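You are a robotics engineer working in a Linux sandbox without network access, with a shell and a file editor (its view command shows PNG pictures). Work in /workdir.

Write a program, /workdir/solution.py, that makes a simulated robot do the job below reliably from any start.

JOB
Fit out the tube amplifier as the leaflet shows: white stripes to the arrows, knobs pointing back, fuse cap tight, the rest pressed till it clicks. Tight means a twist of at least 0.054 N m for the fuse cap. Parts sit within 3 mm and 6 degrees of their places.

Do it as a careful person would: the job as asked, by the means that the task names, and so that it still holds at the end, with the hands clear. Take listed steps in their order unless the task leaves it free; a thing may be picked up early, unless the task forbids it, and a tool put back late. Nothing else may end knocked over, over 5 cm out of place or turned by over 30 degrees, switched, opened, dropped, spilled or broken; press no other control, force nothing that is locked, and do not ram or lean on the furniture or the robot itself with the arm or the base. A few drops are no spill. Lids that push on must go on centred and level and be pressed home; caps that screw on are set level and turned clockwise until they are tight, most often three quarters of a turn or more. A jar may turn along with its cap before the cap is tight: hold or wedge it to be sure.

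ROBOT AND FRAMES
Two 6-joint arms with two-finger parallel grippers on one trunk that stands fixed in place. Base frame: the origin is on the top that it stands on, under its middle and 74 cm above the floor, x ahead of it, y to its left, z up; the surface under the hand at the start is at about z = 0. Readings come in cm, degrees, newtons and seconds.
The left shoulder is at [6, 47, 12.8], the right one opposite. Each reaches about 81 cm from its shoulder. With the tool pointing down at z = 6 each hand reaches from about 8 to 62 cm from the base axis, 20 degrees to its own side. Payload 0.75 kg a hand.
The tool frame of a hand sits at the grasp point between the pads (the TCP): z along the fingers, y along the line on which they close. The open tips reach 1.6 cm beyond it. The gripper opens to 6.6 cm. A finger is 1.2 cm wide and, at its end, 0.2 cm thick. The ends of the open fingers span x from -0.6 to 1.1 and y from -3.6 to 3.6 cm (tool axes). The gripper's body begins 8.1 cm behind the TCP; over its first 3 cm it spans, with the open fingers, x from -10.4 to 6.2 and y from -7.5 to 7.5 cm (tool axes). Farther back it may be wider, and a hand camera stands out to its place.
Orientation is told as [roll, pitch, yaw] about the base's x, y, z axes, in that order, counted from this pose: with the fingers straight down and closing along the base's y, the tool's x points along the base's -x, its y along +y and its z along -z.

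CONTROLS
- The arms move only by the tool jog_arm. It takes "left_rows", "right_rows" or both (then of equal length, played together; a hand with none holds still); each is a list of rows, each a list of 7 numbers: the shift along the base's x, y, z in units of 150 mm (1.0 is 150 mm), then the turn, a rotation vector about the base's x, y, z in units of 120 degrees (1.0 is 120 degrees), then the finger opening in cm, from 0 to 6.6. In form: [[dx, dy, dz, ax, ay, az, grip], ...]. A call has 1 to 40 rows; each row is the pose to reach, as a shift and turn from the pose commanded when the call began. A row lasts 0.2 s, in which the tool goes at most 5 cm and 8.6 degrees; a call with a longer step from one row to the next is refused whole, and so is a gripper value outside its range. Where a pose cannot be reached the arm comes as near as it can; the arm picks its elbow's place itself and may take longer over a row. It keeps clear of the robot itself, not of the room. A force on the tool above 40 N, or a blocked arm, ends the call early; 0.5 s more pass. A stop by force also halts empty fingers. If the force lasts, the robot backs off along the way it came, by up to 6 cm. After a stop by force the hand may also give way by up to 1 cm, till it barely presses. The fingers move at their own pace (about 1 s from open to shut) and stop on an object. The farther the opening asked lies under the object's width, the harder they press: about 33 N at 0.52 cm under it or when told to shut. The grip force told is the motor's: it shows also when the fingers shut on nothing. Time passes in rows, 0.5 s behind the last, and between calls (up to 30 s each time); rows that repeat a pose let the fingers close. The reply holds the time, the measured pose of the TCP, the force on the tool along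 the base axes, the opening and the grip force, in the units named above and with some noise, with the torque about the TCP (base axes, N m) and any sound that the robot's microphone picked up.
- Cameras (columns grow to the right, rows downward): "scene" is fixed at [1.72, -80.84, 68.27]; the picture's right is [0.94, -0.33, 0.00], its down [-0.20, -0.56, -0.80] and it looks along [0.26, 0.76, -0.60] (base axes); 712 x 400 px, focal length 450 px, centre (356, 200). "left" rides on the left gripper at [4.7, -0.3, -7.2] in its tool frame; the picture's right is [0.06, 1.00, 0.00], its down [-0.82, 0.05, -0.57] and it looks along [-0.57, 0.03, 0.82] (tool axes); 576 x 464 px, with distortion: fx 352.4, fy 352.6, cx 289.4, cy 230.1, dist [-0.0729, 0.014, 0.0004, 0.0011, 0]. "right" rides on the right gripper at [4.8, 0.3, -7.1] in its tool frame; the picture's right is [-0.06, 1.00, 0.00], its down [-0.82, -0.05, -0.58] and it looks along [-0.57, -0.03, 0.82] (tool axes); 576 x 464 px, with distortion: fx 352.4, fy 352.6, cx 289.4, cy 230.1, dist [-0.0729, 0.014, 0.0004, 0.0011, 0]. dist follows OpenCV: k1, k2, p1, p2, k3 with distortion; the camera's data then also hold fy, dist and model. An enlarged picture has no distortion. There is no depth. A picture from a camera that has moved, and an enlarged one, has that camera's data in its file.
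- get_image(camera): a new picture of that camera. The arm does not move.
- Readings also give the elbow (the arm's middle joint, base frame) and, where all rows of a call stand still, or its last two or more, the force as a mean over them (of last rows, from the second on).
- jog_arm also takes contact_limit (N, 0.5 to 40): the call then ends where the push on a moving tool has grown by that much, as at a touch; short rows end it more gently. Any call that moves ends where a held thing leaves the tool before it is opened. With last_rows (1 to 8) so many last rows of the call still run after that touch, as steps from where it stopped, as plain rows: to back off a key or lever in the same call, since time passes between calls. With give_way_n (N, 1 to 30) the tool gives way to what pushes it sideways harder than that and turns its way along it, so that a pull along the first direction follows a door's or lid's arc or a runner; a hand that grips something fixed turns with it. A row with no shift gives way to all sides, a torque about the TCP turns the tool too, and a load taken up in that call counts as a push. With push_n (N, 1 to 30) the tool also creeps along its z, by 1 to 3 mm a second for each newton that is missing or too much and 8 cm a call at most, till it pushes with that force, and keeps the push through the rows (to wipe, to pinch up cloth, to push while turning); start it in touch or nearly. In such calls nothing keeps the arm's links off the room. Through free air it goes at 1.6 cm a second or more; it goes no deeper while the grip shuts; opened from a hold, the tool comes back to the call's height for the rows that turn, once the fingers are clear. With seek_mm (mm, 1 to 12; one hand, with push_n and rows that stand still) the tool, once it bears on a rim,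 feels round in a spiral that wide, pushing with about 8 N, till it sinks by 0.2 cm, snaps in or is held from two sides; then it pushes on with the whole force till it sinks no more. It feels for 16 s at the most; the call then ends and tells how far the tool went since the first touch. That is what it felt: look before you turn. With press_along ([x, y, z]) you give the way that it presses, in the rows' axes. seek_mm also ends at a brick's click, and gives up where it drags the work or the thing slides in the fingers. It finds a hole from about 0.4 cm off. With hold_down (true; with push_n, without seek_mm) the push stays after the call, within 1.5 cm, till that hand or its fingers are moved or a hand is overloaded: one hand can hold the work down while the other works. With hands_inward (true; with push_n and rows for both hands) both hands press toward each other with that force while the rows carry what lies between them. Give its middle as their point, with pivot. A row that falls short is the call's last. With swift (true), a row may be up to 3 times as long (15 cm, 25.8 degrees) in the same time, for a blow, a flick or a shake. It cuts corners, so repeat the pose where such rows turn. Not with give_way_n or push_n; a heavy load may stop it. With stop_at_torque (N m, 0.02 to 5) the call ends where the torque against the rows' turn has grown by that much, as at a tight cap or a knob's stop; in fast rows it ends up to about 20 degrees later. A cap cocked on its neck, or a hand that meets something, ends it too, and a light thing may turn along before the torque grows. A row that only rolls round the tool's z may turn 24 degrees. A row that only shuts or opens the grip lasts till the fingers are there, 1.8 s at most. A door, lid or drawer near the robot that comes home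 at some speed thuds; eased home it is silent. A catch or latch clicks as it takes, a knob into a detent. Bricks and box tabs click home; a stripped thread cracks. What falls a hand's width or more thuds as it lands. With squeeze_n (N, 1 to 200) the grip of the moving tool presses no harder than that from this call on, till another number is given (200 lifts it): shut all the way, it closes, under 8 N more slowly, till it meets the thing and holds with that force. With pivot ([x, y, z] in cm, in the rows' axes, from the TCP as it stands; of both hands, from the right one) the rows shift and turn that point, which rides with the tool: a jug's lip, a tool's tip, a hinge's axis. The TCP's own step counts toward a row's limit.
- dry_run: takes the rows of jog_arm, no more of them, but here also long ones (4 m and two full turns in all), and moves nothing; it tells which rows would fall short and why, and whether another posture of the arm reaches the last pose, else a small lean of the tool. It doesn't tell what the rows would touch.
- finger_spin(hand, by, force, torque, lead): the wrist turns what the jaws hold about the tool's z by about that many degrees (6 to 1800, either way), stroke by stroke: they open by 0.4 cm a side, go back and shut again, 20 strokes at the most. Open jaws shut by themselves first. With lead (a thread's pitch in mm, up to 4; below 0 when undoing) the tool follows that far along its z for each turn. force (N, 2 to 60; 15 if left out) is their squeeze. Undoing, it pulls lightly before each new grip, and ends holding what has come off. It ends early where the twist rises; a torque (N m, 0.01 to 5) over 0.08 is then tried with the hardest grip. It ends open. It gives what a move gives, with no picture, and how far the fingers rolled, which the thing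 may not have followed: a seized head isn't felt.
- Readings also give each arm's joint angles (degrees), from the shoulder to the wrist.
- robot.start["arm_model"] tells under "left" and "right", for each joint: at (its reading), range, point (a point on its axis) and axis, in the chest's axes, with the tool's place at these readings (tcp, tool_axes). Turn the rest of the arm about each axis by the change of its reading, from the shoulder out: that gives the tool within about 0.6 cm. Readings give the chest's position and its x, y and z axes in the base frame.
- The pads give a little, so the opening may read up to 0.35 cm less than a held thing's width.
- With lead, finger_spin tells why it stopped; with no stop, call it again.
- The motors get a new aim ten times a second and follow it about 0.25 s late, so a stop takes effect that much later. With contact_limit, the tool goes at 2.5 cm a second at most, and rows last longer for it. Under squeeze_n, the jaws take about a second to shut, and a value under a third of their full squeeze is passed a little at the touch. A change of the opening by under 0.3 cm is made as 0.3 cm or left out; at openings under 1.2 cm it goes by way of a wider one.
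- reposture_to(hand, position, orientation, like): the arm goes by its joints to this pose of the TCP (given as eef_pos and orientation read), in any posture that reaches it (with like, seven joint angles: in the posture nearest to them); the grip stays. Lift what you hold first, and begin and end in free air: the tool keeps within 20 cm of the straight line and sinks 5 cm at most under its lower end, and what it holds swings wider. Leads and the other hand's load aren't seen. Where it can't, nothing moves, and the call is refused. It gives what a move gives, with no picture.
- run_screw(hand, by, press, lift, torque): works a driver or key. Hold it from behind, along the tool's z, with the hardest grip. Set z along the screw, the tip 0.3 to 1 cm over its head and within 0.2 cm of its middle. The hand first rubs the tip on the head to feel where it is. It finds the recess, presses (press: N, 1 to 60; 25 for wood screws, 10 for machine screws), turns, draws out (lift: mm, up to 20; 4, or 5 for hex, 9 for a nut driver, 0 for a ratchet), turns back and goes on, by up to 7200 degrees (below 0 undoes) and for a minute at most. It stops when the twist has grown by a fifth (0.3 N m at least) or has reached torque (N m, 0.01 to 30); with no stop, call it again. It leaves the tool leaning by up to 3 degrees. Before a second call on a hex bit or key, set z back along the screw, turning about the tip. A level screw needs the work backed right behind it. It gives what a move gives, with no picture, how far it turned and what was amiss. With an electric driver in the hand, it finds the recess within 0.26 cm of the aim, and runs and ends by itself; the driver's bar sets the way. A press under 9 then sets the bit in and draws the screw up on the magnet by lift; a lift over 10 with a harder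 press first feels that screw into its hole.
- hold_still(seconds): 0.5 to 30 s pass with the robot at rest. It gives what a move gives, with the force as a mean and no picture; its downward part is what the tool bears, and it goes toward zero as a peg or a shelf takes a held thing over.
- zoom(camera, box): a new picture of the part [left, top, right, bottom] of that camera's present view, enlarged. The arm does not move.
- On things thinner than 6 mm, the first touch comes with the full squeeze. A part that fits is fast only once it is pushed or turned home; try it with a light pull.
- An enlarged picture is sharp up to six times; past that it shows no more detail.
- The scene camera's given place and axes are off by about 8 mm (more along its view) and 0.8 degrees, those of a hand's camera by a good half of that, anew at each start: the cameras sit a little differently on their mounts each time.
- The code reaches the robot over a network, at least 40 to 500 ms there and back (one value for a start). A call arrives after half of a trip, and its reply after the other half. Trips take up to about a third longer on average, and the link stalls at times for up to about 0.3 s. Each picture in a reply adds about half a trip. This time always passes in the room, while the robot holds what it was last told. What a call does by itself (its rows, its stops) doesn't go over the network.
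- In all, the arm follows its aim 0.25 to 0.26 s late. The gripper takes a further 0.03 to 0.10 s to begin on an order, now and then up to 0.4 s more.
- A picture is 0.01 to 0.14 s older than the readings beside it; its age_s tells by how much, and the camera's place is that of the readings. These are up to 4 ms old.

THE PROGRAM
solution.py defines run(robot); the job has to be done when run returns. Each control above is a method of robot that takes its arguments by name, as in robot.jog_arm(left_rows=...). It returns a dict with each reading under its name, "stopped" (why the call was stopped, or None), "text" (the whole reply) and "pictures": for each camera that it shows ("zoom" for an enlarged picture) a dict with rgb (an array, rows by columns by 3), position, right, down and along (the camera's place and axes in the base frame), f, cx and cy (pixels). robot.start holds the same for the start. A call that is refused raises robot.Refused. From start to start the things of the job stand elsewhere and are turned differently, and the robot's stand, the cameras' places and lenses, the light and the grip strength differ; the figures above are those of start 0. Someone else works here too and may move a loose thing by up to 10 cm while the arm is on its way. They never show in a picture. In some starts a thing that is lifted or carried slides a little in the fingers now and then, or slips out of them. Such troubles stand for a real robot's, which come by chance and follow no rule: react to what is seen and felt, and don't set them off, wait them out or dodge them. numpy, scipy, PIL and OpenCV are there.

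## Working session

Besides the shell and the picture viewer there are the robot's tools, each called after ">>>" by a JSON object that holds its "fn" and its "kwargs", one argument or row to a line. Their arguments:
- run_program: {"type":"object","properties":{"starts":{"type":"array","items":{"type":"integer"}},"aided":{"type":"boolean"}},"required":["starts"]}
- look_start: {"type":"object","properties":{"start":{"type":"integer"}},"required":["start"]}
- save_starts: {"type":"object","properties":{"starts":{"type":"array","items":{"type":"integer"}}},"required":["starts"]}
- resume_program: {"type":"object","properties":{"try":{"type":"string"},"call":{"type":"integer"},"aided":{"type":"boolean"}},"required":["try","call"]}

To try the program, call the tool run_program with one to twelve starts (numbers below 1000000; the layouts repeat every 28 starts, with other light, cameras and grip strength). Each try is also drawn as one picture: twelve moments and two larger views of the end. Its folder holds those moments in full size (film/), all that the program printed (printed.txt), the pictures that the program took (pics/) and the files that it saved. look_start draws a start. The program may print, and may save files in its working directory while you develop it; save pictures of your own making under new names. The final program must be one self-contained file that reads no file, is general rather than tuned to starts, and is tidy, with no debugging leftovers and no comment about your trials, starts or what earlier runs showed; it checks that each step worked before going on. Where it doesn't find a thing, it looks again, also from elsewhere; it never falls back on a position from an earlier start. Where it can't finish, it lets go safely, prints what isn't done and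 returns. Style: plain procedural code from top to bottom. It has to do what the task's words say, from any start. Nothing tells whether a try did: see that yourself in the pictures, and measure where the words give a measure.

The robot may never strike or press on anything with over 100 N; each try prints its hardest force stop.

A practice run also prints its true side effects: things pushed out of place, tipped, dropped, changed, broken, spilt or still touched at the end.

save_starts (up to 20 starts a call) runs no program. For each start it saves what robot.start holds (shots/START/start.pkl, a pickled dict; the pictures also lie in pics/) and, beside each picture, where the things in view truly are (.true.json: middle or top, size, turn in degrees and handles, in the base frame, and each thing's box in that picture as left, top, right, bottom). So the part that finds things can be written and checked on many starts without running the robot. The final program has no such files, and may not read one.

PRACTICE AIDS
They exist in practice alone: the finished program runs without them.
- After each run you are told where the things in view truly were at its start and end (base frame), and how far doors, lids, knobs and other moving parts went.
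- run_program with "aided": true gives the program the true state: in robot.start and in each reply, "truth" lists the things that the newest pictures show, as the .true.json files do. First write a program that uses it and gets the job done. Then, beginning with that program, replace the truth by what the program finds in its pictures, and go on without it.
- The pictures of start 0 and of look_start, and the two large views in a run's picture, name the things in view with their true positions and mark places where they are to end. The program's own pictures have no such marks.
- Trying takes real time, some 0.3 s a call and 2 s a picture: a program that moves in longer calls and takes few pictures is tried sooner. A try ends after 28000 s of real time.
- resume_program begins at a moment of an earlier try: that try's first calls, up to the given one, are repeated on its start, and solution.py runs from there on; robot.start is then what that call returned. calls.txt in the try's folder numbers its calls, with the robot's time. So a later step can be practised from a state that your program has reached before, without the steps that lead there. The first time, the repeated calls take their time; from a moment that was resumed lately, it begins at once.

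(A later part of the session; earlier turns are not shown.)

```bash
cd /workdir && cat dev/dl.py dev/sfm.py dev/t8.py dev/t7.py dev/mt.py
```

```text
from kin import *
import pickle, cv2, glob
np.set_printoptions(precision=3,suppress=True,linewidth=170)
def Kof(p): return np.array([[p['f'],0,p['cx']],[0,p.get('fy',p['f']),p['cy']],[0,0,1.]])
def Dof(p): return np.array(p.get('dist',np.zeros(5)),float)
def project(p,C,X):
    X=np.asarray(X,float); Y=(X-C[:3,3])@C[:3,:3]
    z=np.maximum(Y[...,2],1e-3); x=Y[...,0]/z; y=Y[...,1]/z
    if 'dist' in p:
        k1,k2,p1,p2,_=p['dist']; r2=x*x+y*y; k=1+k1*r2+k2*r2*r2
        x,y=x*k+2*p1*x*y+p2*(r2+2*x*x),y*k+p1*(r2+2*y*y)+2*p2*x*y
    return np.stack([p['cx']+p['f']*x,p['cy']+p.get('fy',p['f'])*y],-1)
def loadpics(run):
    L=pickle.load(open(run+'/log.pkl','rb')); out=[]
    for e in L:
        if e[0]=='pic':
            p=dict(e[4]); p['file']=run+'/'+e[2]; p['hand']=e[1]; p['read']=e[5]; p['truth']=e[6]; out.append(p)
    return L,out
def ortho(p,im,C,z,res=20,W=(-18,18,-12,12)):
    xs=np.arange(W[0]*res,W[1]*res)/res; ys=-np.arange(-W[3]*res,-W[2]*res)/res
    X,Y=np.meshgrid(xs,ys); u=project(p,C,np.stack([X,Y,X*0+z],-1)).astype(np.float32)
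    return cv2.remap(im,u[...,0],u[...,1],cv2.INTER_LINEAR)
def chT(L):
    t=[t for t in L[0][1]['truth'] if 'chassis' in t['name']][0]
    return TT(Rz(np.radians(t['yaw'])),[t['centre'][0],t['centre'][1],0])
from dl import *
from scipy.optimize import least_squares
RES=20
def warp(p,im,C,c,z,hw,hh,res=RES):
    xs=c[0]+np.arange(-hw,hw+1)/res; ys=c[1]-np.arange(-hh,hh+1)/res
    X,Y=np.meshgrid(xs,ys); u=project(p,C,np.stack([X,Y,X*0+z],-1)).astype(np.float32)
    ok=(u[...,0]>1)&(u[...,0]<im.shape[1]-2)&(u[...,1]>1)&(u[...,1]<im.shape[0]-2)
    return cv2.remap(im,u[...,0],u[...,1],cv2.INTER_LINEAR),ok
def match(p,im,C,M,rad,thr=.7,multi=1):
    out=[]
    for k,(X,t) in M.items():
        hh,hw=t.shape[0]//2,t.shape[1]//2; r=int(rad*RES)
        w,ok=warp(p,im,C,X,X[2],hw+r,hh+r)
        if ok.mean()<.2: continue
        s=cv2.matchTemplate(w,cv2.GaussianBlur(t,(0,0),.8),cv2.TM_CCOEFF_NORMED)
        s[cv2.matchTemplate(ok.astype(np.float32),t*0+1,cv2.TM_CCORR)<t.size-.5]=0
        j,i=np.unravel_index(s.argmax(),s.shape)
        if s[j,i]<thr or i in(0,2*r) or j in(0,2*r): continue
        dx=.5*(s[j,i-1]-s[j,i+1])/(s[j,i-1]-2*s[j,i]+s[j,i+1]); dy=.5*(s[j-1,i]-s[j+1,i])/(s[j-1,i]-2*s[j,i]+s[j+1,i])
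        out.append((k,project(p,C,X+np.array([i+dx-r,-(j+dy-r),0])/RES),s[j,i]))
    return out
def dT(v): return TT(Rot.from_rotvec(v[:3]).as_matrix(),v[3:])
def pnp(p,C,X,u,prior=(.05,2.),fs=1.):
    f=lambda v:np.r_[(project(p,C@dT(v),X)-u).ravel(),v[:3]/prior[0],v[3:]/prior[1]]
    r=least_squares(f,np.zeros(6),loss='cauchy',f_scale=fs,x_scale=[.01]*3+[.3]*3)
    C=C@dT(r.x); return C,np.linalg.norm(project(p,C,X)-u,axis=1)
def locate(p,im,C,M,rads=(3,1,.4)):
    for rad in rads:
        m=match(p,im,C,M,rad,.62)
        if len(m)<3: return None,[]
        X=np.array([M[k][0] for k,_,_ in m]); u=np.array([a for _,a,_ in m])
        if rad>2:
            d=u-project(p,C,X); n=(np.linalg.norm(d[:,None]-d[None],axis=2)<p['f']*.04)
            s=n[n.sum(1).argmax()]; X=X[s]; u=u[s]
        C,e=pnp(p,C,X,u,fs=3 if rad>2 else 1)
    return C,[a for a,b in zip(m,e) if b<1.5*p['f']/350]
def gray(p): return cv2.imread(p['file']).astype(np.float32).mean(2)
PATCH={'pre1':(-13.4,-2.1,5,1.8,.5),'pre2':(-7.3,-2.1,5,1.8,.5),'pow1':(-1,-2.75,5,1.8,.75),'pow2':(5.4,-2.75,5,1.8,.75),'rec':(12.4,-2.75,5,2.2,.75),'fil':(9.6,4.3,5,1.7,.75),
 'vol':(-12,-9,5,1.9,.5),'tone':(-4.5,-9,5,1.4,.5),'pilot':(3.5,-9,5,1.5,.5),'fuse':(11,-9,5,1.4,.5),
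 'vt':(-12,-4.4,5,1.5,.65),'tt':(-4.5,-4.4,5,1.5,.65),'vl':(-13.9,-6.5,5,.5,1.4),'vr':(-10.1,-6.5,5,.5,1.4),'tl':(-6.4,-6.5,5,.5,1.4),'tr':(-2.6,-6.5,5,.5,1.4),
 's1':(-1,-.2,6.4,1.2,1.2),'s2':(5.4,-.2,6.4,1.2,1.2),'s3':(12.4,-.2,6.4,1.2,1.2),'s4':(9.6,6.8,6.4,1.2,1.2)}
if __name__=='__main__':
    P=[]
    for run in ['008_start8','008_start0','008_start11','008_start16','010_start8']:
        L,Q=loadpics('../runs/'+run); W=chT(L)
        for p in Q: p['W']=W; p['C0']=inv(W)@camT(p); p['run']=run
        P+=Q
    ref=[p for p in P if p['run']=='010_start8'][0]
    px=np.array([(359,369),(515,391),(673,395),(844,401),(781,222),(422,539),(618,546),(936,80)],float)
    u=project(ref,ref['C0'],np.c_[px[:,0]/24-20,13-px[:,1]/24,px[:,0]*0+4.5])
    X=np.array([(-7.3,-2.1,5),(-1,-3,5),(5.4,-3,5),(12.4,-3,5),(9.6,4.1,5),(-4.5,-9,5),(3.5,-9,5),(16,10,5)])
    C,e=pnp(ref,ref['C0'],X,u,fs=5); print(e)
    im=gray(ref)
    M={k:(np.array(v[:3],float),warp(ref,im,C,v,v[2],int(v[3]*RES),int(v[4]*RES))[0]) for k,v in PATCH.items() if k not in('pre1','vol','fuse','vt','vl','vr')}
    for it in range(3):
        for p in P:
            p['C'],p['m']=locate(p,gray(p),p['C'] if it and len(p['m'])>=6 else p['C0'],M,(.6,.3) if it and len(p['m'])>=6 else (3,1,.4))
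        G=[p for p in P if len(p['m'])>=6]; print(it,len(G),len(P),np.mean([len(p['m']) for p in G]))
        keys=list(M); XX=np.array([M[k][0] for k in keys])
        for rep in range(6):   # gauss-newton with schur complement
            H=np.zeros((len(keys)*3,)*2); g=np.zeros(len(keys)*3); E=[]
            for p in G:
                idx=[keys.index(k) for k,_,_ in p['m']]; u=np.array([a for _,a,_ in p['m']]); sc=350/p['f']*min(1.5,p['f']/350)**1
                if p['run']=='010_start8' and p['f']>500: pr=(.003,2)
                p['C'],e=pnp(p,p['C'],XX[idx],u); E+=list(e*sc)
                r=(project(p,p['C'],XX[idx])-u).ravel(); w=np.repeat(1/np.sqrt(1+(e*sc/.5)**2),2)*sc
                Jc=np.array([(project(p,p['C']@dT(v*1e-5),XX[idx])-u).ravel()-r for v in np.eye(6)]).T/1e-5*w[:,None]
                Jx=np.zeros((len(r),len(g)))
                for a in range(3):
                    d=((project(p,p['C'],XX[idx]+np.eye(3)[a]*1e-5)-u).ravel()-r)/1e-5*w
                    for n,i in enumerate(idx): Jx[2*n:2*n+2,3*i+a]=d[2*n:2*n+2]
                N=np.eye(len(r))-Jc@np.linalg.pinv(Jc); H+=Jx.T@N@Jx; g+=Jx.T@N@(r*w)
            pw=np.array([[1,1,1e6 if XX[i,2]<5.5 else 1] for i in range(len(keys))]).ravel()
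            XX=XX-np.linalg.solve(H+np.diag(pw),g).reshape(-1,3)
        print('rms',np.sqrt(np.mean(np.square(E))),np.median(E))
        for k,x in zip(keys,XX): print(k,x-M[k][0],end='; ')
        M={}; ims=[gray(p).astype(np.uint8) for p in G]
        for k,v in PATCH.items():
            z=XX[keys.index(k),2] if k in keys else v[2]; st=[]
            for p,im in zip(G,ims):
                if k in keys and k not in [a for a,_,_ in p['m']]: continue
                w,ok=warp(p,im.astype(np.float32),p['C'],v,z,int(v[3]*RES),int(v[4]*RES))
                if ok.all() and w.std()>8: st.append((p['f']/np.linalg.norm(p['C'][:3,3]-v[:3]),(w-np.median(w))/w.std()))
            st.sort(key=lambda a:-a[0]); M[k]=(np.array([v[0],v[1],z]),np.median([a for _,a in st[:25]],0).astype(np.float32))
    pickle.dump((M,P),open('sfm.pkl','wb'))
    S=[]
    for p,im in sorted(zip(G,ims),key=lambda a:-a[0]['f']/a[0]['C'][2,3])[:70]:
        w,ok=warp(p,im.astype(np.float32),p['C'],(0,0),5,340,220); w[~ok|(w<60)]=np.nan; S.append(w/np.nanmedian(w))
    cv2.imwrite('../view/a.png',cv2.resize(np.nan_to_num(np.nanmedian(S,0))*100,None,fx=2,fy=2))
from sfm import *
from scipy.optimize import minimize
P=pickle.load(open('sfm3.pkl','rb'))
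G=[p for p in P if p['C'] is not None and (len(p['m'])>=8 or p['run']=='010_start8')]
IM={p['file']:gray(p).astype(np.uint8) for p in G}
def med(c,z,hw,hh,res,key=None,n=21):
    st=[]
    for p in sorted(G,key=lambda p:-p['f']/np.linalg.norm(p['C'][:3,3]-[c[0],c[1],z])):
        if key and key not in [a for a,_,_ in p['m']]: continue
        w,ok=warp(p,IM[p['file']].astype(np.float32),p['C'],c,z,int(hw*res),int(hh*res),res)
        if ok.all(): st.append((w-np.median(w))/w.std())
        if len(st)>=n: break
    return np.median(st,0).astype(np.float32)
ADV=dict(A=722,C=722,E=667,F=611,I=278,L=611,M=833,N=722,O=778,P=667,R=722,S=667,T=611,U=722,V=667,W=944)
def lettering(word):
    """1 px = 1/100 em"""
    out=[]
    for ch in word:
        im=np.zeros((130,130),np.uint8); cv2.putText(im,ch,(15,100),cv2.FONT_HERSHEY_SIMPLEX,3,255,15 if ch!='I' else 15)
        x,y,w,h=cv2.boundingRect(im); side=1 if ch in 'ATVW' else 7 if ch=='I' else 5
        out.append(np.pad(cv2.resize(im[y:y+h,x:x+w],(ADV[ch]//10-2*side,69)),((0,0),(side,side))))
    return np.hstack(out)
def draw(word,x,y,em,c,hw,hh,res):
    L=cv2.GaussianBlur(lettering(word).astype(np.float32),(0,0),3); k=em*res/100
    A=np.array([[k,0,hw+(x-c[0])*res-k*(L.shape[1]-1)/2],[0,k,hh-(y-c[1])*res-k*34]])
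    return cv2.warpAffine(L,A,(2*hw+1,2*hh+1))
if __name__=='__main__':
  rows=[]
  for word,key,x,y,em in(('PREAMP','pre1',-12.8,-2.1,.74),('PREAMP','pre2',-6.8,-2.1,.74),('POWER','pow1',-.4,-2.85,.83),('POWER','pow2',6,-2.85,.83),('RECTIFIER','rec',12.8,-2.85,.75),('FILTER','fil',10,4.15,.83),('VOLUME','vol',-11.5,-9,.83),('TONE','tone',-4,-9,.83),('PILOT','pilot',4,-9,.83),('FUSE','fuse',11.2,-9,.83)):
    c=(x,y); w=med(c,5,2.2,.4,40,key)
    f=lambda v:-np.corrcoef(cv2.GaussianBlur(draw(word,*v,c,88,16,40),(0,0),1.3).ravel(),w.ravel())[0,1]
    r=min((minimize(f,[x+dx,y,em],method='Nelder-Mead',options=dict(initial_simplex=np.array([x+dx,y,em])+np.r_[np.zeros((1,3)),np.eye(3)*.03],xatol=1e-3)) for dx in(-.1,0,.1)),key=lambda r:r.fun)
    print(word,r.x,r.fun); rows.append(np.hstack([w*50+60,draw(word,*r.x,c,88,16,40)]))
  def blobs(w,c,res,thr):
    n,l,st,ce=cv2.connectedComponentsWithStats((w>thr).astype(np.uint8))
    return [(c[0]+(ce[i][0]-w.shape[1]//2)/res,c[1]-(ce[i][1]-w.shape[0]//2)/res,st[i][2]/res,st[i][3]/res) for i in range(1,n) if st[i][4]>20]
  for k,c in(('vt',(-11.5,-6.4)),('tt',(-4,-6.4))):
    w=med(c,5,2.8,2.9,60,k); b=np.array(blobs(w,c,60,1.5)); b=b[(np.hypot(b[:,0]-c[0],b[:,1]-c[1])>1.5)&(b[:,1]>-8)]; d=b[:,:2]-c; print(np.c_[np.linalg.norm(d,axis=1),np.degrees(np.arctan2(*d.T)),b[:,2:]])
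  for k,c in(('pow1',(-.4,-2)),('pow2',(6,-2)),('rec',(12.8,-2)),('fil',(10,5))):
    w=med(c,5,1,.5,80,k); print(k,[np.round(b,3) for b in blobs(w,c,80,.6) if abs(b[0]-c[0])<.15])
  # circles
  for nm,v in(('pre1',(-12.8,0,5.75,1.2)),('pre2',(-6.8,0,5.75,1.2)),('pre2in',(-6.8,0,5.75,.8)),('s1',(-.4,0,6.35,1.6)),('s1in',(-.4,0,6.35,.55)),('s3',(12.8,0,6.35,1.6)),('s4',(10,7,6.35,1.6)),('vol',(-11.5,-6.4,6.55,.2)),('tone',(-4,-6.4,6.55,.2)),('pilot',(4,-6.6,5.9,.52)),('fuse',(11.2,-6.6,7.05,.6))):
    V=[]
    for p in G:
        u=project(p,p['C'],np.array(v[:3]))
        if 30<u[0]<546 and 30<u[1]<434: V.append((p['f']/np.linalg.norm(p['C'][:3,3]-v[:3]),p))
    V=[(p,IM[p['file']].astype(np.float32)) for _,p in sorted(V,key=lambda a:-a[0])[:50]]
    a=np.linspace(0,6.283,40,endpoint=False); e=np.c_[np.cos(a),np.sin(a),a*0]
    def f(x):
        s=0
        for p,im in V:
            u=project(p,p['C'],x[:3]+e[None]*(x[3]+np.array([-.03,.03]))[:,None,None]).astype(np.float32); g=cv2.remap(im,u[...,0],u[...,1],cv2.INTER_CUBIC); s+=np.abs(np.log((g[0]+5)/(g[1]+5))).mean()
        return -s
    r=minimize(f,v,method='Nelder-Mead',options=dict(initial_simplex=np.array(v)+np.r_[np.zeros((1,4)),np.eye(4)*.05],xatol=2e-3)); print(nm,r.x,r.fun)
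  cv2.imwrite('../view/a.png',cv2.resize(np.vstack(rows),None,fx=1.5,fy=1.5))
from sfm import *
import sys
P=pickle.load(open('sfm3.pkl','rb'))
def chain(h,q):
    R=Rz(q[0]); p=SH[h]; ax=[np.array([0,0,1.]),R[:,1]]; pt=[p,p]
    p=p+L1*(R@Ry(q[1]+A1))[:,2]; R=R@Ry(q[1]+q[2]); ax+=[R[:,1],R[:,2]]; pt+=[p,p]; e=p
    p=p+L2*R[:,2]; R=R@Rz(q[3]); ax+=[R[:,1]]; pt+=[p]; w=p
    R=R@Ry(q[4])@Rz(q[5]); ax+=[R[:,2]]; pt+=[p]
    coms=[(.8,SH[h]+(e-SH[h])*.68,1),(.32,e+(w-e)*.35,2),(.41,e+(w-e)*.83,3),(.115,w+R[:,2]*4.7,4),(.25,w+R[:,2]*9,5),(.42,w+R@[-1.5,0,10.5],5)]
    tau=np.array([sum(np.cross(c-pt[j],[0,0,-9.81*m])@ax[j] for m,c,k in coms if k>=j) for j in range(6)])/100
    return tau
def model(v,d):
    h=d['h']; q=d['q']+v['off']+v['comp']*d['tau']+v['sg']*np.tanh(d['tau']/.03)+v['bl']*d['dir']+v['gain']*(d['q']-d['qm'])
    T=fk(h,q); B=TT(np.eye(3),SH[h])
    return B@dT(v['base'])@inv(B)@T@dT(v['mount'])@d['M']
SIG={'off':[.05]*6,'comp':[1e-6,.01,.01,.03,.03,.03],'sg':[1e-6]+[.01]*5,'bl':[.01]*6,'gain':[.02]*6,'base':[.01]*3+[.5]*3,'mount':[.02]*3+[.5]*3}
for use in (['off','mount'],['off','mount','comp'],['off','mount','comp','sg'],['off','mount','comp','sg','bl'],['off','mount','comp','sg','bl','base'],list(SIG)):
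  print(use)
  for run in ['008_start8','008_start0','008_start11','008_start16']:
    L,_=loadpics('../runs/'+run); D=[]; prev={}; dirs={}
    for e in L:
        if e[0]=='jog':
            qs=[ik(e[1],T,lim=False) for T in e[2]]; dirs[e[1]]=np.sign(qs[-1]-(qs[-2] if len(qs)>1 else prev[e[1]])); prev[e[1]]=qs[-1]
        if e[0]=='pic':
            p=[p for p in P if p['file'].endswith(run+'/'+e[2])][0]; h=e[1]
            if len(p['m'])<9: continue
            p0=[x for x in L if x[0]=='start'][0][1]; Mn=inv(readT(p0,h))@camT(p0['pictures'][h])
            Mn[:3,:3]=Rot.from_matrix(Mn[:3,:3]).as_matrix()
            C0=camT(p); C0[:3,:3]=Rot.from_matrix(C0[:3,:3]).as_matrix()
            q=ik(h,C0@inv(Mn),lim=False)
            D.append(dict(h=h,q=q,tau=chain(h,q),dir=dirs[h],M=Mn,C=p['C'],W=p['W']))
    for h in SH:
        qm=np.mean([d['q'] for d in D if d['h']==h],0)
        for d in D:
            if d['h']==h: d['qm']=qm
    def unpack(x):
        V={}; i=3
        for h in SH:
            V[h]={}
            for k in SIG:
                if k in use: V[h][k]=x[i:i+6]*SIG[k]; i+=6
                else: V[h][k]=np.zeros(6)
        return V,D[0]['W']@TT(Rz(x[0]*.01),[x[1]*.1,x[2]*.1,0])
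    def res(x):
        V,W=unpack(x); r=[]
        for d in D:
            E=W@d['C']@inv(model(V[d['h']],d)); pt=(W@d['C']@[0,0,15,1])
            r.append(np.r_[rv(E[:3,:3])*57.3,(E@pt-pt)[:3]*10])
        return np.array(r)
    F=lambda x:np.r_[(res(x)/[.1,.1,.1,.3,.3,.3]).ravel(),x]
    class r: x=np.zeros(3+12*len(use))
    f0=F(r.x); J=np.array([F(r.x+e*1e-3)-f0 for e in np.eye(len(r.x))]).T/1e-3
    for it in range(12):
        f=F(r.x); w=1/np.sqrt(np.maximum(1,abs(f)/2)); w[-len(r.x):]=1; r.x=r.x-np.linalg.lstsq(J*w[:,None],f*w,rcond=None)[0]
    V,W=unpack(r.x); print('  ',run,len(D),'rms deg/mm',np.sqrt((res(r.x)**2).mean(0)),'raw',np.sqrt((res(r.x*0)**2).mean(0)))
    if len(use)in(5,7):
        for h in SH:
            print('      ',h,*[f"{k}{np.round(V[h][k]*([57.3]*3+[10]*3 if k in('mount','base') else 57.3),2)}" for k in use])
import sys, cv2, numpy as np
# usage: mt.py out cols [-r] [-s scale] files
a=sys.argv[1:]; out=a[0]; cols=int(a[1]); a=a[2:]
rot=False; sc=1
while a[0].startswith('-'):
    if a[0]=='-r': rot=True; a=a[1:]
    elif a[0]=='-s': sc=float(a[1]); a=a[2:]
ims=[cv2.imread(f) for f in a]
if rot: ims=[i[::-1,::-1] for i in ims]
if sc!=1: ims=[cv2.resize(i,None,fx=sc,fy=sc,interpolation=cv2.INTER_AREA if sc<1 else cv2.INTER_CUBIC) for i in ims]
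H=max(i.shape[0] for i in ims); W=max(i.shape[1] for i in ims)
rows=(len(ims)+cols-1)//cols
M=np.zeros((rows*H,cols*W,3),np.uint8)
for k,i in enumerate(ims):
    y,x=k//cols*H,k%cols*W
    M[y:y+i.shape[0],x:x+i.shape[1]]=i
    cv2.putText(M,a[k].split('/')[-1][:-4],(x+3,y+14),0,0.5,(0,255,255),1)
cv2.imwrite(out,M)
```

View /workdir/start0/pics/000_scene.png

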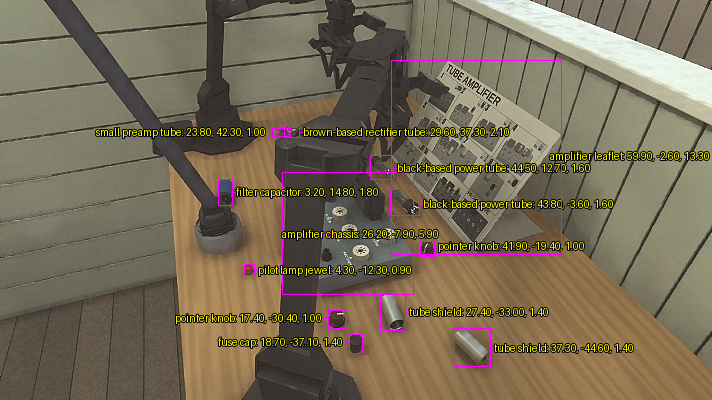

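```bash
cd /workdir; cat dev/e3.py; cat dev/lay.py; ls runs/009_start0 runs/008_start0 runs/010_start8 | head -150; python3 -c "
import json
for t in json.load(open('shots/0/pics/000_scene.true.json')) if False else []: print(t)
"; ls shots/0 shots/0/pics
```

```text
def camlook(h,cpos,target,q6):
    # camera at cpos looking at target; choose roll so that joint 6 is near q6
    ax=np.array(target,float)-cpos; ax/=np.linalg.norm(ax); best=None
    for a in np.radians(np.arange(0,360,5)):
        u=np.cross(ax,[np.cos(a),np.sin(a),0]); u/=np.linalg.norm(u)
        Rc=np.array([u,np.cross(ax,u),ax]).T
        T=TT(Rc,cpos)@inv(TT(np.array([[0,1,0],[-.82,0,-.572],[-.572,0,.82]]).T,[4.7,0,-7.1]))
        q=ik(h,T)
        if q is not None and (best is None or abs(q[5]-q6)<best[0]): best=(abs(q[5]-q6),q)
    return best[1]
def expA(robot,c):
    for h,cp,tg in (('left',[c[0]-8,c[1]+1,36],[c[0]+5,c[1]+1,5]),('left',[c[0]-9,c[1]+7,28],[c[0]+4,c[1]+6,5]),('right',[c[0]-9,c[1]-9,28],[c[0]+4,c[1]-9,5]),('left',[c[0]-6,c[1]+28,22],[c[0]-2,c[1]-5,5])):
        goq(h,camlook(h,np.array(cp),tg,0),hold=5)
        pic(h,None,'full')
        for i in range(3):
            for j in range(3): pic(h,[192*j,154*i,192*j+192,154*i+155],'t')
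        goq(h,PARK[h])
def expB(robot,c):
    p=robot.start['pictures']['scene']; P=np.array([25,-22,17.])
    d=P-p['position']; print(d)
    a=np.arctan2(d[1],d[0]); el=np.arctan2(-d[2],np.hypot(d[0],d[1]))
    for h in ('right',):
      for g,q6 in ((6.6,0),(2,0),(0,0),(3,np.pi/2),(3,np.pi)):
        for q66 in (q6,q6-2*np.pi):
            T=TT(Rz(a)@Ry(np.pi+el)@Rz(q66),P)
            q=ik(h,T); print(q)
        if q is None: continue
        goq(h,q,grip=g,hold=6)
        X=(readT(S['last'],h)@[0,0,-10,1])[:3]-p['position']; u=np.array([p['cx'],p['cy']])+p['f']*np.array([X@p['right'],X@p['down']])/(X@p['along']); w=p['f']*28/np.linalg.norm(X)
        pic('scene',[u[0]-w,u[1]-w*.56,u[0]+w,u[1]+w*.56],'g')
        pic(h,None,'own')
def expC(robot,c):
    h='right'
    T=TT(Rz(1.0)@Ry(np.pi),[26,-18,18]); goq(h,ik(h,T))
    def show(t): 
        M=readT(S['last'],h); C=S['cmd'][h]
        print(t,np.round(M[:3,3]-T[:3,3],2),np.round(np.degrees(rv(M[:3,:3]@T[:3,:3].T)),1),'lag',np.round(np.degrees(ik(h,M)-ik(h,C)),2),S['last'][h+'_force'],S['last']['time_s'])
    show('a')
    for i in range(3): play(h,[T]); show('hold')
    for ax in range(3):
        for s in [1]*8+[-1]*14+[1]*6:
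            C=S['cmd'][h].copy(); C[ax,3]+=0.1*s; play(h,[C]); show(f'{ax} {C[ax,3]-T[ax,3]:.1f}')
    for s in [1]*6+[-1]*10+[1]*4:
        C=S['cmd'][h]@TT(Rz(np.radians(.5*s)),[0,0,0]); play(h,[C]); show(f'r {s}')
    for k in range(6):
        M=readT(S['last'],h); C=S['cmd'][h]
        play(h,[fk(h,ik(h,C)+ik(h,T)-ik(h,M))]); show('fix')
    for g in (6.6,5,4,3,2,1,0): 
        play(h,[S['cmd'][h]]*3,grip=g); print(g,S['last']['right_width'],S['last']['right_grip_force']); pic(h,[0,0,576,464],'w')
def run(robot):
    init(robot)
    ch=truth('chassis')[0]; c=np.array(ch['centre'])
    for h in SH: goq(h,PARK[h])
    try: {22.5:expA,33.3:expB,26.2:expC}[c[0]](robot,c)
    finally: dump()
import json, numpy as np, cv2
def things(s):
    T={}
    for ss in (s,s+28):
      if ss>39: continue
      for c in ['scene','left','right']:
        for t in json.load(open(f'shots/{ss}/pics/000_{c}.true.json'))['things']:
            if not any(k[0]==t['name'] and np.linalg.norm(np.array(k[1])-t['centre'])<1 for k in T):
                T[(t['name'],tuple(t['centre']))]=t
    return T
if __name__=='__main__':
  ims=[]
  for s in range(28):
    T=things(s)
    im=np.full((330,480,3),255,np.uint8)
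    P=lambda x,y:(int(240-y*3.6),int(300-x*3.6))
    for k,t in sorted(T.items()):
        n=t['name']; c=t['centre']
        if n in('amplifier chassis','drilled tube block','amplifier leaflet'):
            a=np.radians(t['yaw']); u=np.array([np.cos(a),np.sin(a)]); v=np.array([-u[1],u[0]])
            pts=[P(*(np.array(c[:2])+i*u*t['size'][0]/2+j*v*t['size'][1]/2)) for i,j in((1,1),(1,-1),(-1,-1),(-1,1))]
            cv2.polylines(im,[np.array(pts)],True,(0,0,0),1)
        else:
            col={'fil':(255,0,0),'bro':(0,80,160),'bla':(0,0,0),'sma':(0,180,0),'tub':(128,128,128),'fus':(200,0,200),'pil':(0,0,255),'poi':(0,200,200),'gla':(255,200,0)}[n[:3]]
            if t['tilt']>45:
                a=np.radians(t['yaw']+90); u=np.array([np.cos(a),np.sin(a)])*t['size'][2]/2
                cv2.circle(im,P(*c[:2]),int(t['size'][0]*1.8),col,1)
            else: cv2.circle(im,P(*c[:2]),max(2,int(t['size'][0]*1.8)),col,-1)
    for y in(47,-47): cv2.circle(im,P(6,y),25,(0,0,0),2)
    cv2.circle(im,P(0,0),15,(0,0,0),2)
    cv2.putText(im,str(s),(5,25),0,0.8,(0,0,255),2)
    ims.append(im)
    ch=[t for t in T.values() if t['name']=='amplifier chassis'][0]
    bl=[t for t in T.values() if t['name']=='drilled tube block']
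    print(s,len(T),ch['centre'],ch['yaw'],ch['size'],[(b['centre'],b['yaw'],b['size']) for b in bl],[(t['name'][:8],t['centre'],t['tilt']) for t in T.values() if (t['tilt']<45 and t['name'][:3] in('fil','bro','bla','sma','tub','gla')) or (t['tilt']>5 and t['name'][:3] in ('fus','pil','poi','gla')) or t['tilt']>100])
  M=np.vstack([np.hstack(ims[i:i+4]) for i in range(0,28,4)])
  cv2.imwrite('view/lay.png',M)
runs/008_start0:
calls.txt
film
film.png
i001l.png
i002l.png
i003l.png
i004l.png
i005l.png
i006l.png
i007l.png
i008l.png
i009l.png
i010l.png
i011l.png
i012l.png
i013l.png
i014l.png
i015l.png
i016l.png
i017l.png
i018l.png
i019l.png
i020l.png
i021l.png
i022l.png
i023r.png
i024r.png
i025r.png
i026r.png
i027r.png
i028r.png
i029r.png
i030r.png
i031r.png
i032r.png
i033r.png
i034r.png
i035r.png
i036r.png
i037r.png
i038r.png
i039r.png
i040r.png
i041r.png
i042r.png
i043r.png
i044r.png
log.pkl
pics
printed.txt
solution.py

runs/009_start0:
calls.txt
film
film.png
i001w.png
i002w.png
i003w.png
i004w.png
i005w.png
i006w.png
i007w.png
log.pkl
pics
printed.txt
solution.py

runs/010_start8:
calls.txt
film
film.png
i001full.png
i002t.png
i003t.png
i004t.png
i005t.png
i006t.png
i007t.png
i008t.png
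i009t.png
i010t.png
i011full.png
i012t.png
i013t.png
i014t.png
i015t.png
i016t.png
i017t.png
i018t.png
i019t.png
i020t.png
i021full.png
i022t.png
i023t.png
i024t.png
i025t.png
i026t.png
i027t.png
i028t.png
i029t.png
i030t.png
i031full.png
i032t.png
i033t.png
i034t.png
i035t.png
i036t.png
i037t.png
i038t.png
i039t.png
i040t.png
log.pkl
pics
printed.txt
solution.py
shots/0:
pics
start.pkl

shots/0/pics:
000_left.json
000_left.png
000_left.true.json
000_right.json
000_right.png
000_right.true.json
000_scene.json
000_scene.png
000_scene.true.json
```

```bash
cd /workdir && ls runs/005_start1 runs/006_start1 runs/007_start0 | tr '\n' ' '; python3 dev/mt.py view/a.png 3 -r shots/0/pics/000_left.png shots/4/pics/000_left.png shots/12/pics/000_left.png shots/1/pics/000_right.png shots/6/pics/000_left.png shots/11/pics/000_right.png
```

```text
runs/005_start1: calls.txt film film.png l0.png l1.png pics printed.txt solution.py z0.png z1.png z2.png z3.png  runs/006_start1: c0.png c1.png c2.png c3.png c4.png c5.png c6.png c7.png c8.png calls.txt film film.png l0.png l1.png p00.png p01.png p02.png p03.png p10.png p11.png p12.png p13.png p20.png p21.png p22.png p23.png pics printed.txt r1.png solution.py  runs/007_start0: a_block.png a_cap.png a_fc.png a_fuse.png a_kn.png a_pow.png a_pre.png a_rect.png a_sh.png calls.txt film film.png pics printed.txt solution.py 
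```

View /workdir/view/a.png

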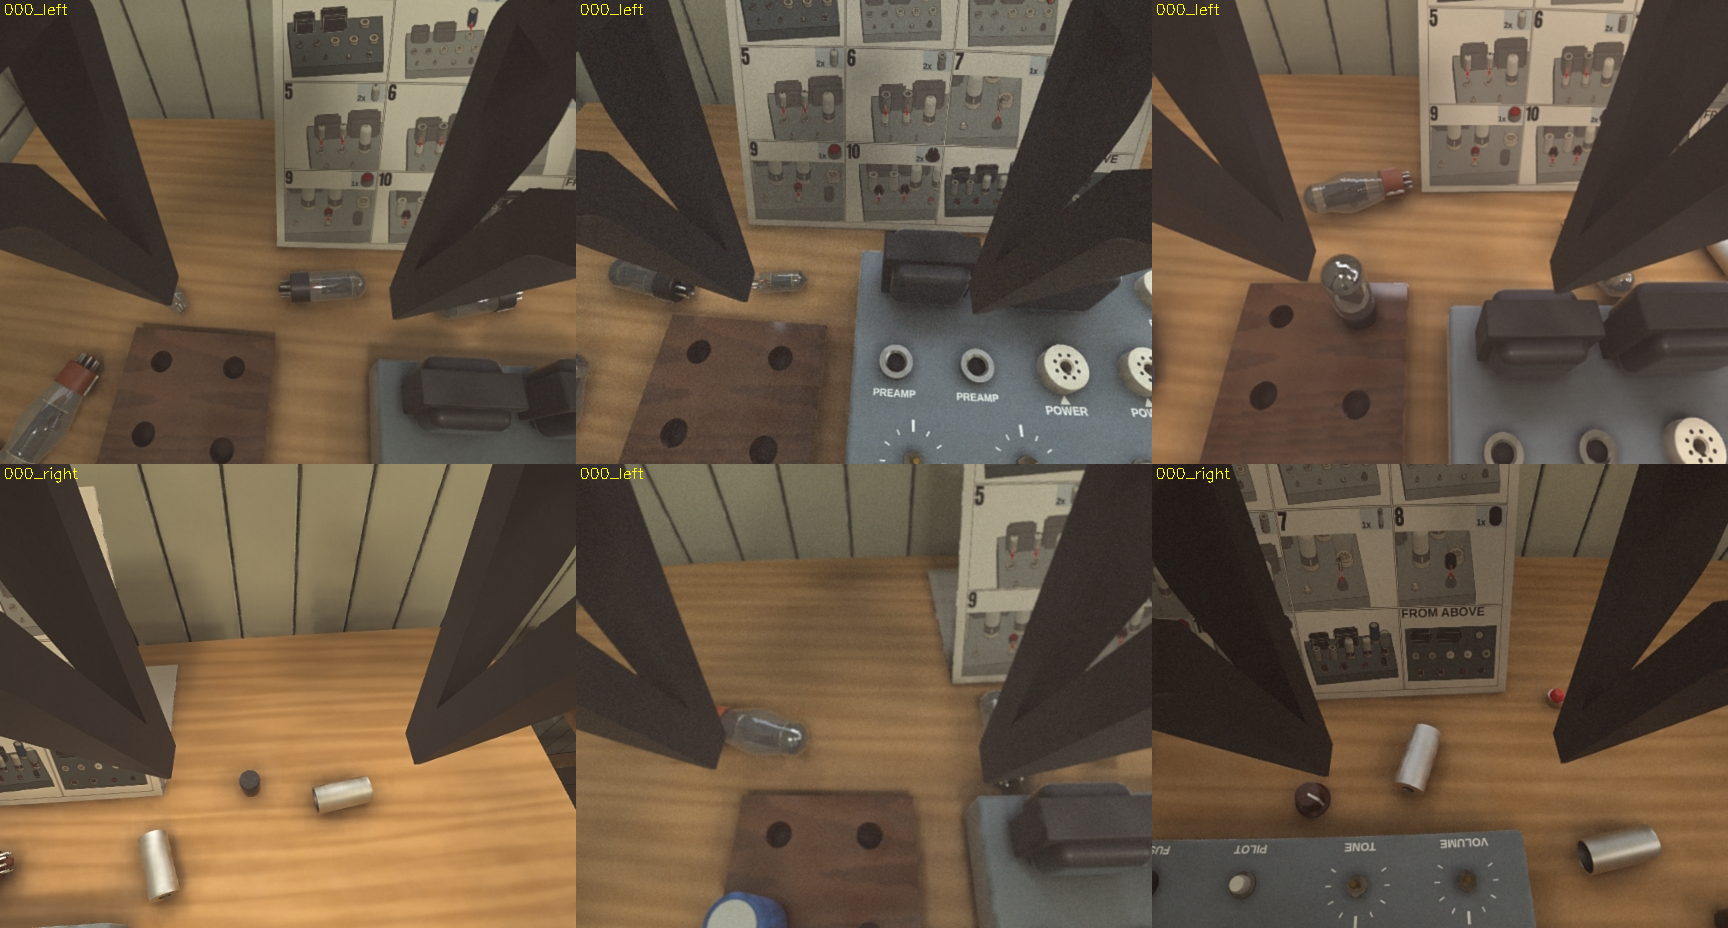

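View /workdir/view/lay.png

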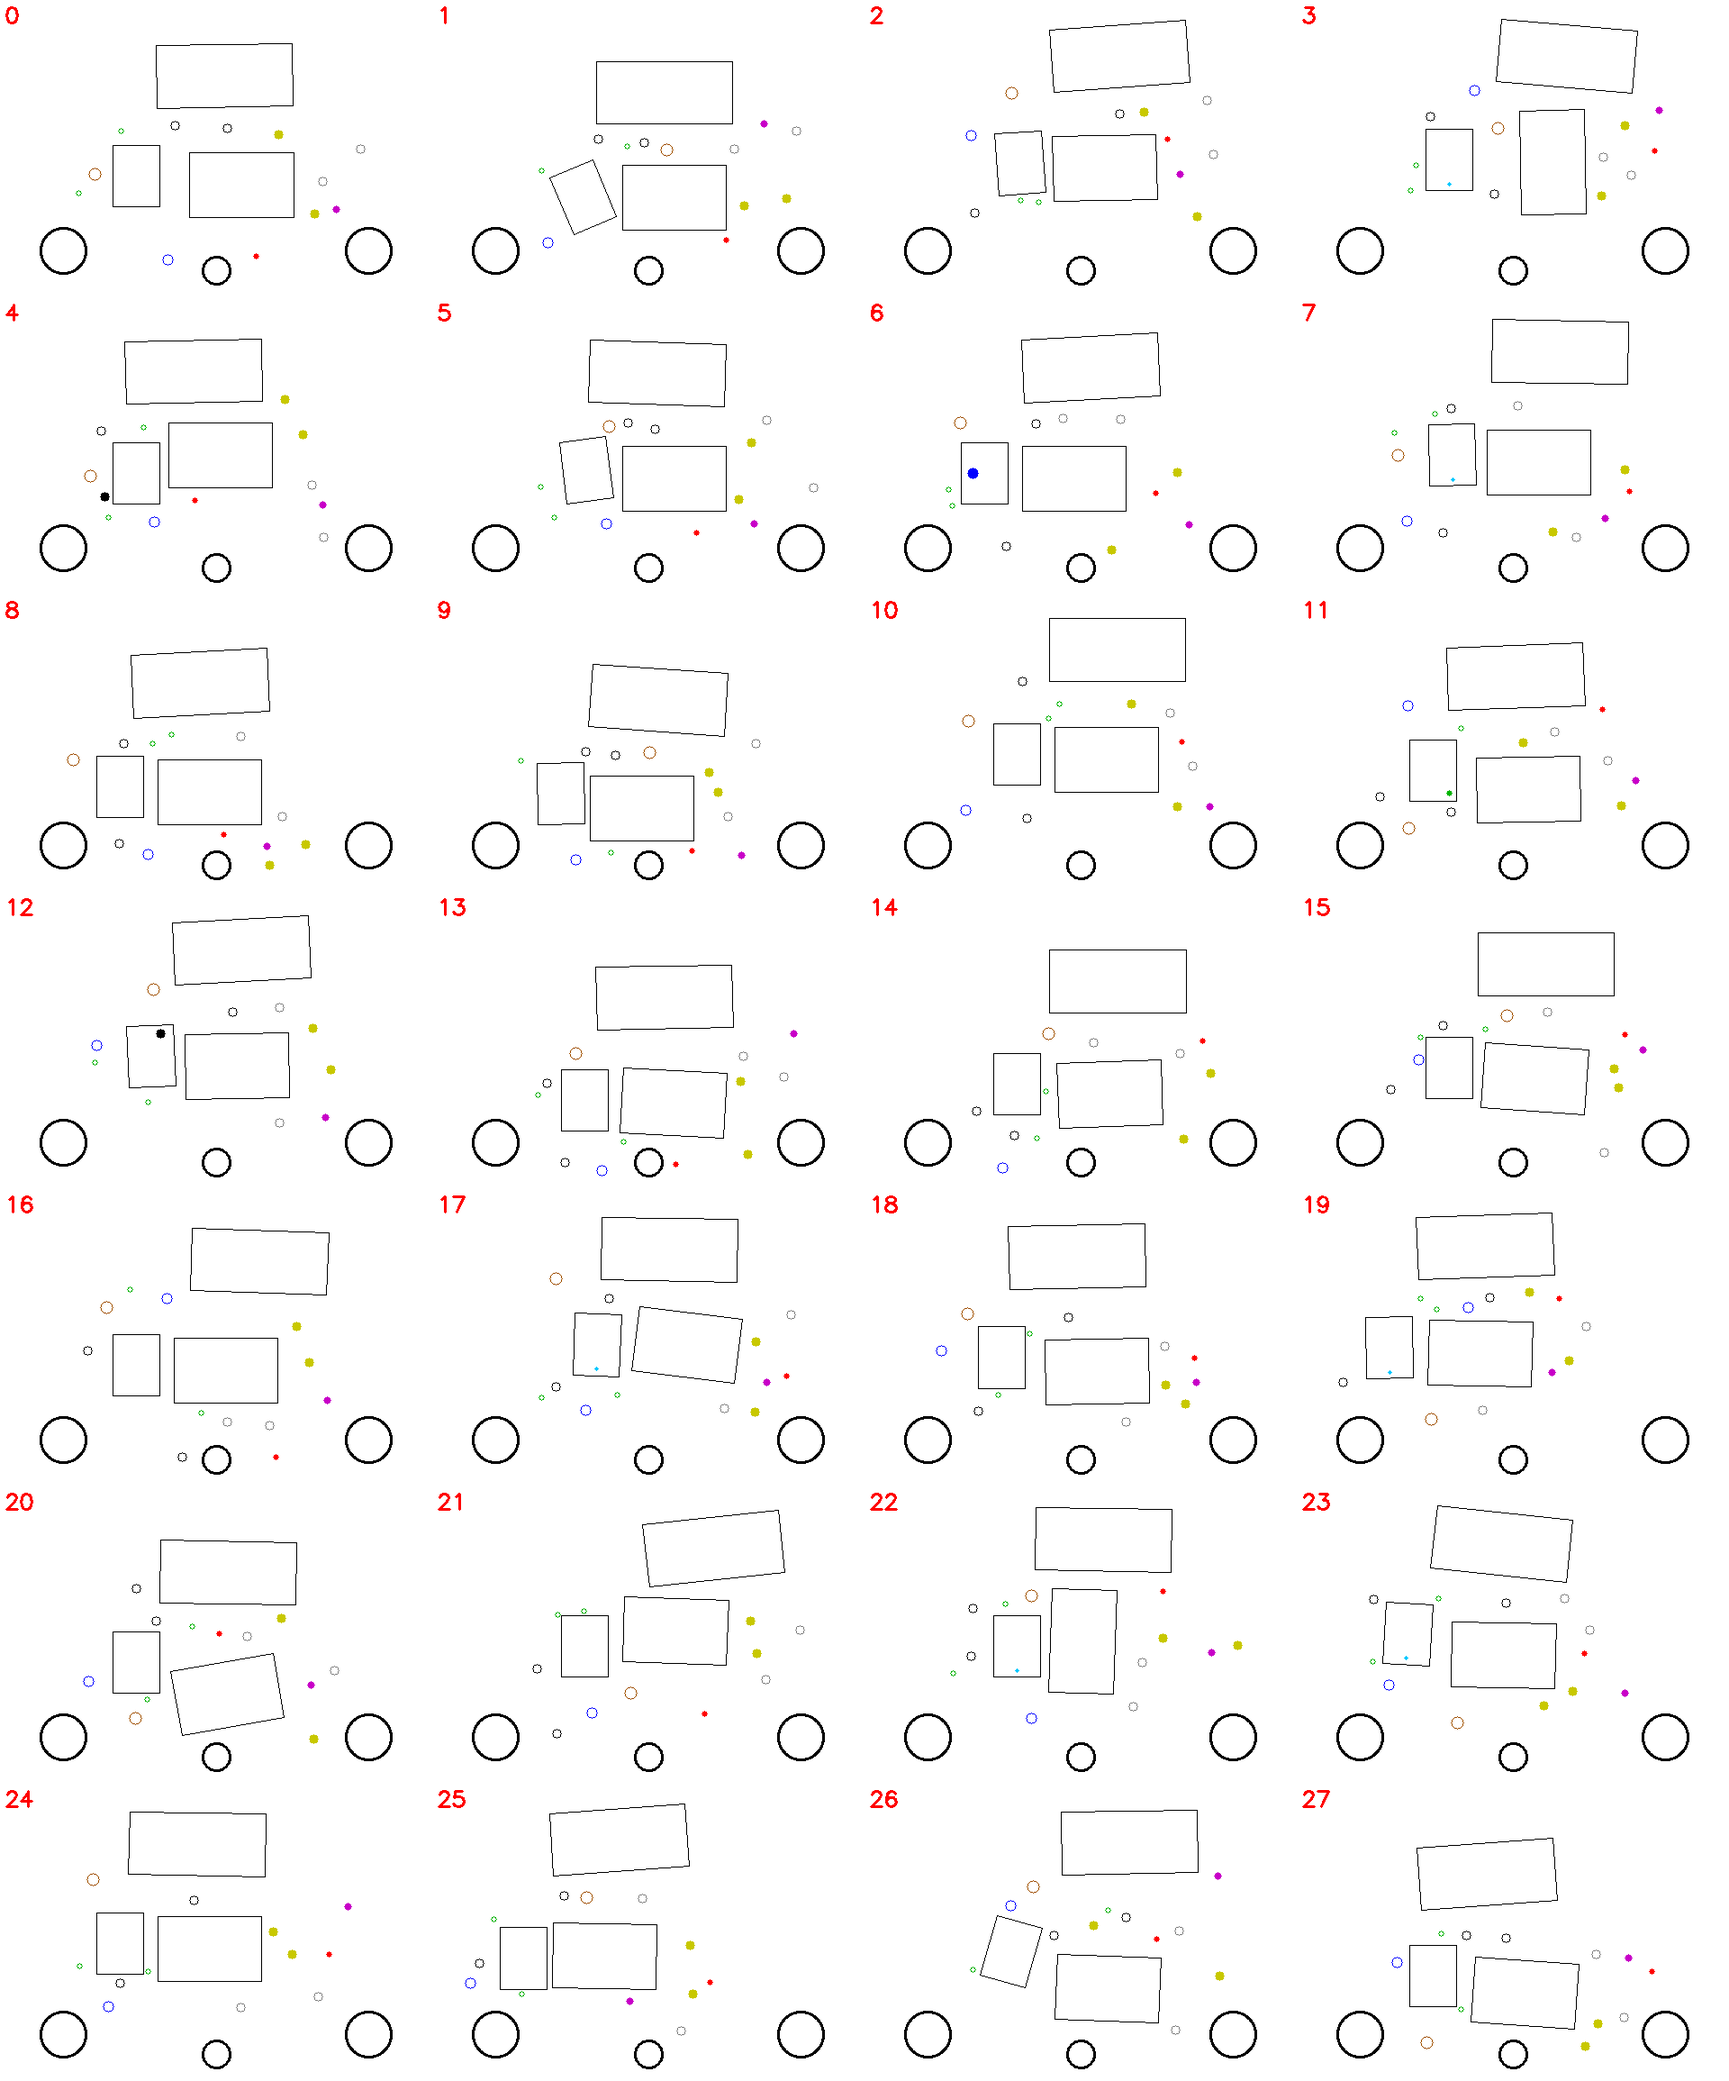

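```bash
cd /workdir && ls runs/010_start3; python3 dev/mt.py view/a.png 2 $(ls runs/010_start3/i*g.png | sed -n '1p;3p;4p;5p'); python3 - <<'E'
import pickle
L=pickle.load(open('runs/009_start0/log.pkl','rb'))
print(L[3][-1]['text'])
E
```

```text
calls.txt
film
film.png
i001g.png
i002own.png
i003g.png
i004own.png
i005g.png
i006own.png
i007g.png
i008own.png
i009g.png
i010own.png
log.pkl
pics
printed.txt
solution.py
time_s: 6.9
left_eef_pos: [22.85, 47.03, 30.88]
left_orientation: [-1.2, -10.0, 0.2]
left_force: [1.8, 0.1, 1.7]
left_ft_torque: [0.0, 0.05, 0.0]
left_width: 6.6
left_grip_force: 0.0
left_joint angles: [-1.9, -39.7, 0.0, 108.5, 1.6, 101.3, -1.5]
left_elbow: [-8.5, 46.5, 39.69]
right_eef_pos: [23.06, -46.91, 31.13]
right_orientation: [0.9, -10.3, -0.2]
right_force: [-0.2, -0.1, 1.1]
right_ft_torque: [-0.01, -0.04, -0.05]
right_width: 6.6
right_grip_force: 0.1
right_joint angles: [-0.9, -39.4, 0.0, 107.8, 1.0, 101.3, -0.5]
right_elbow: [-8.4, -46.8, 39.78]
right joints allow a turn about the tool's z of: [170.0, -170.0]
chest position: [-0.0, -0.0, 12.79]
chest axes: [[1.0, 0.0, 0.0], [0.0, 1.0, 0.0], [0.0, 0.0, 1.0]]
```

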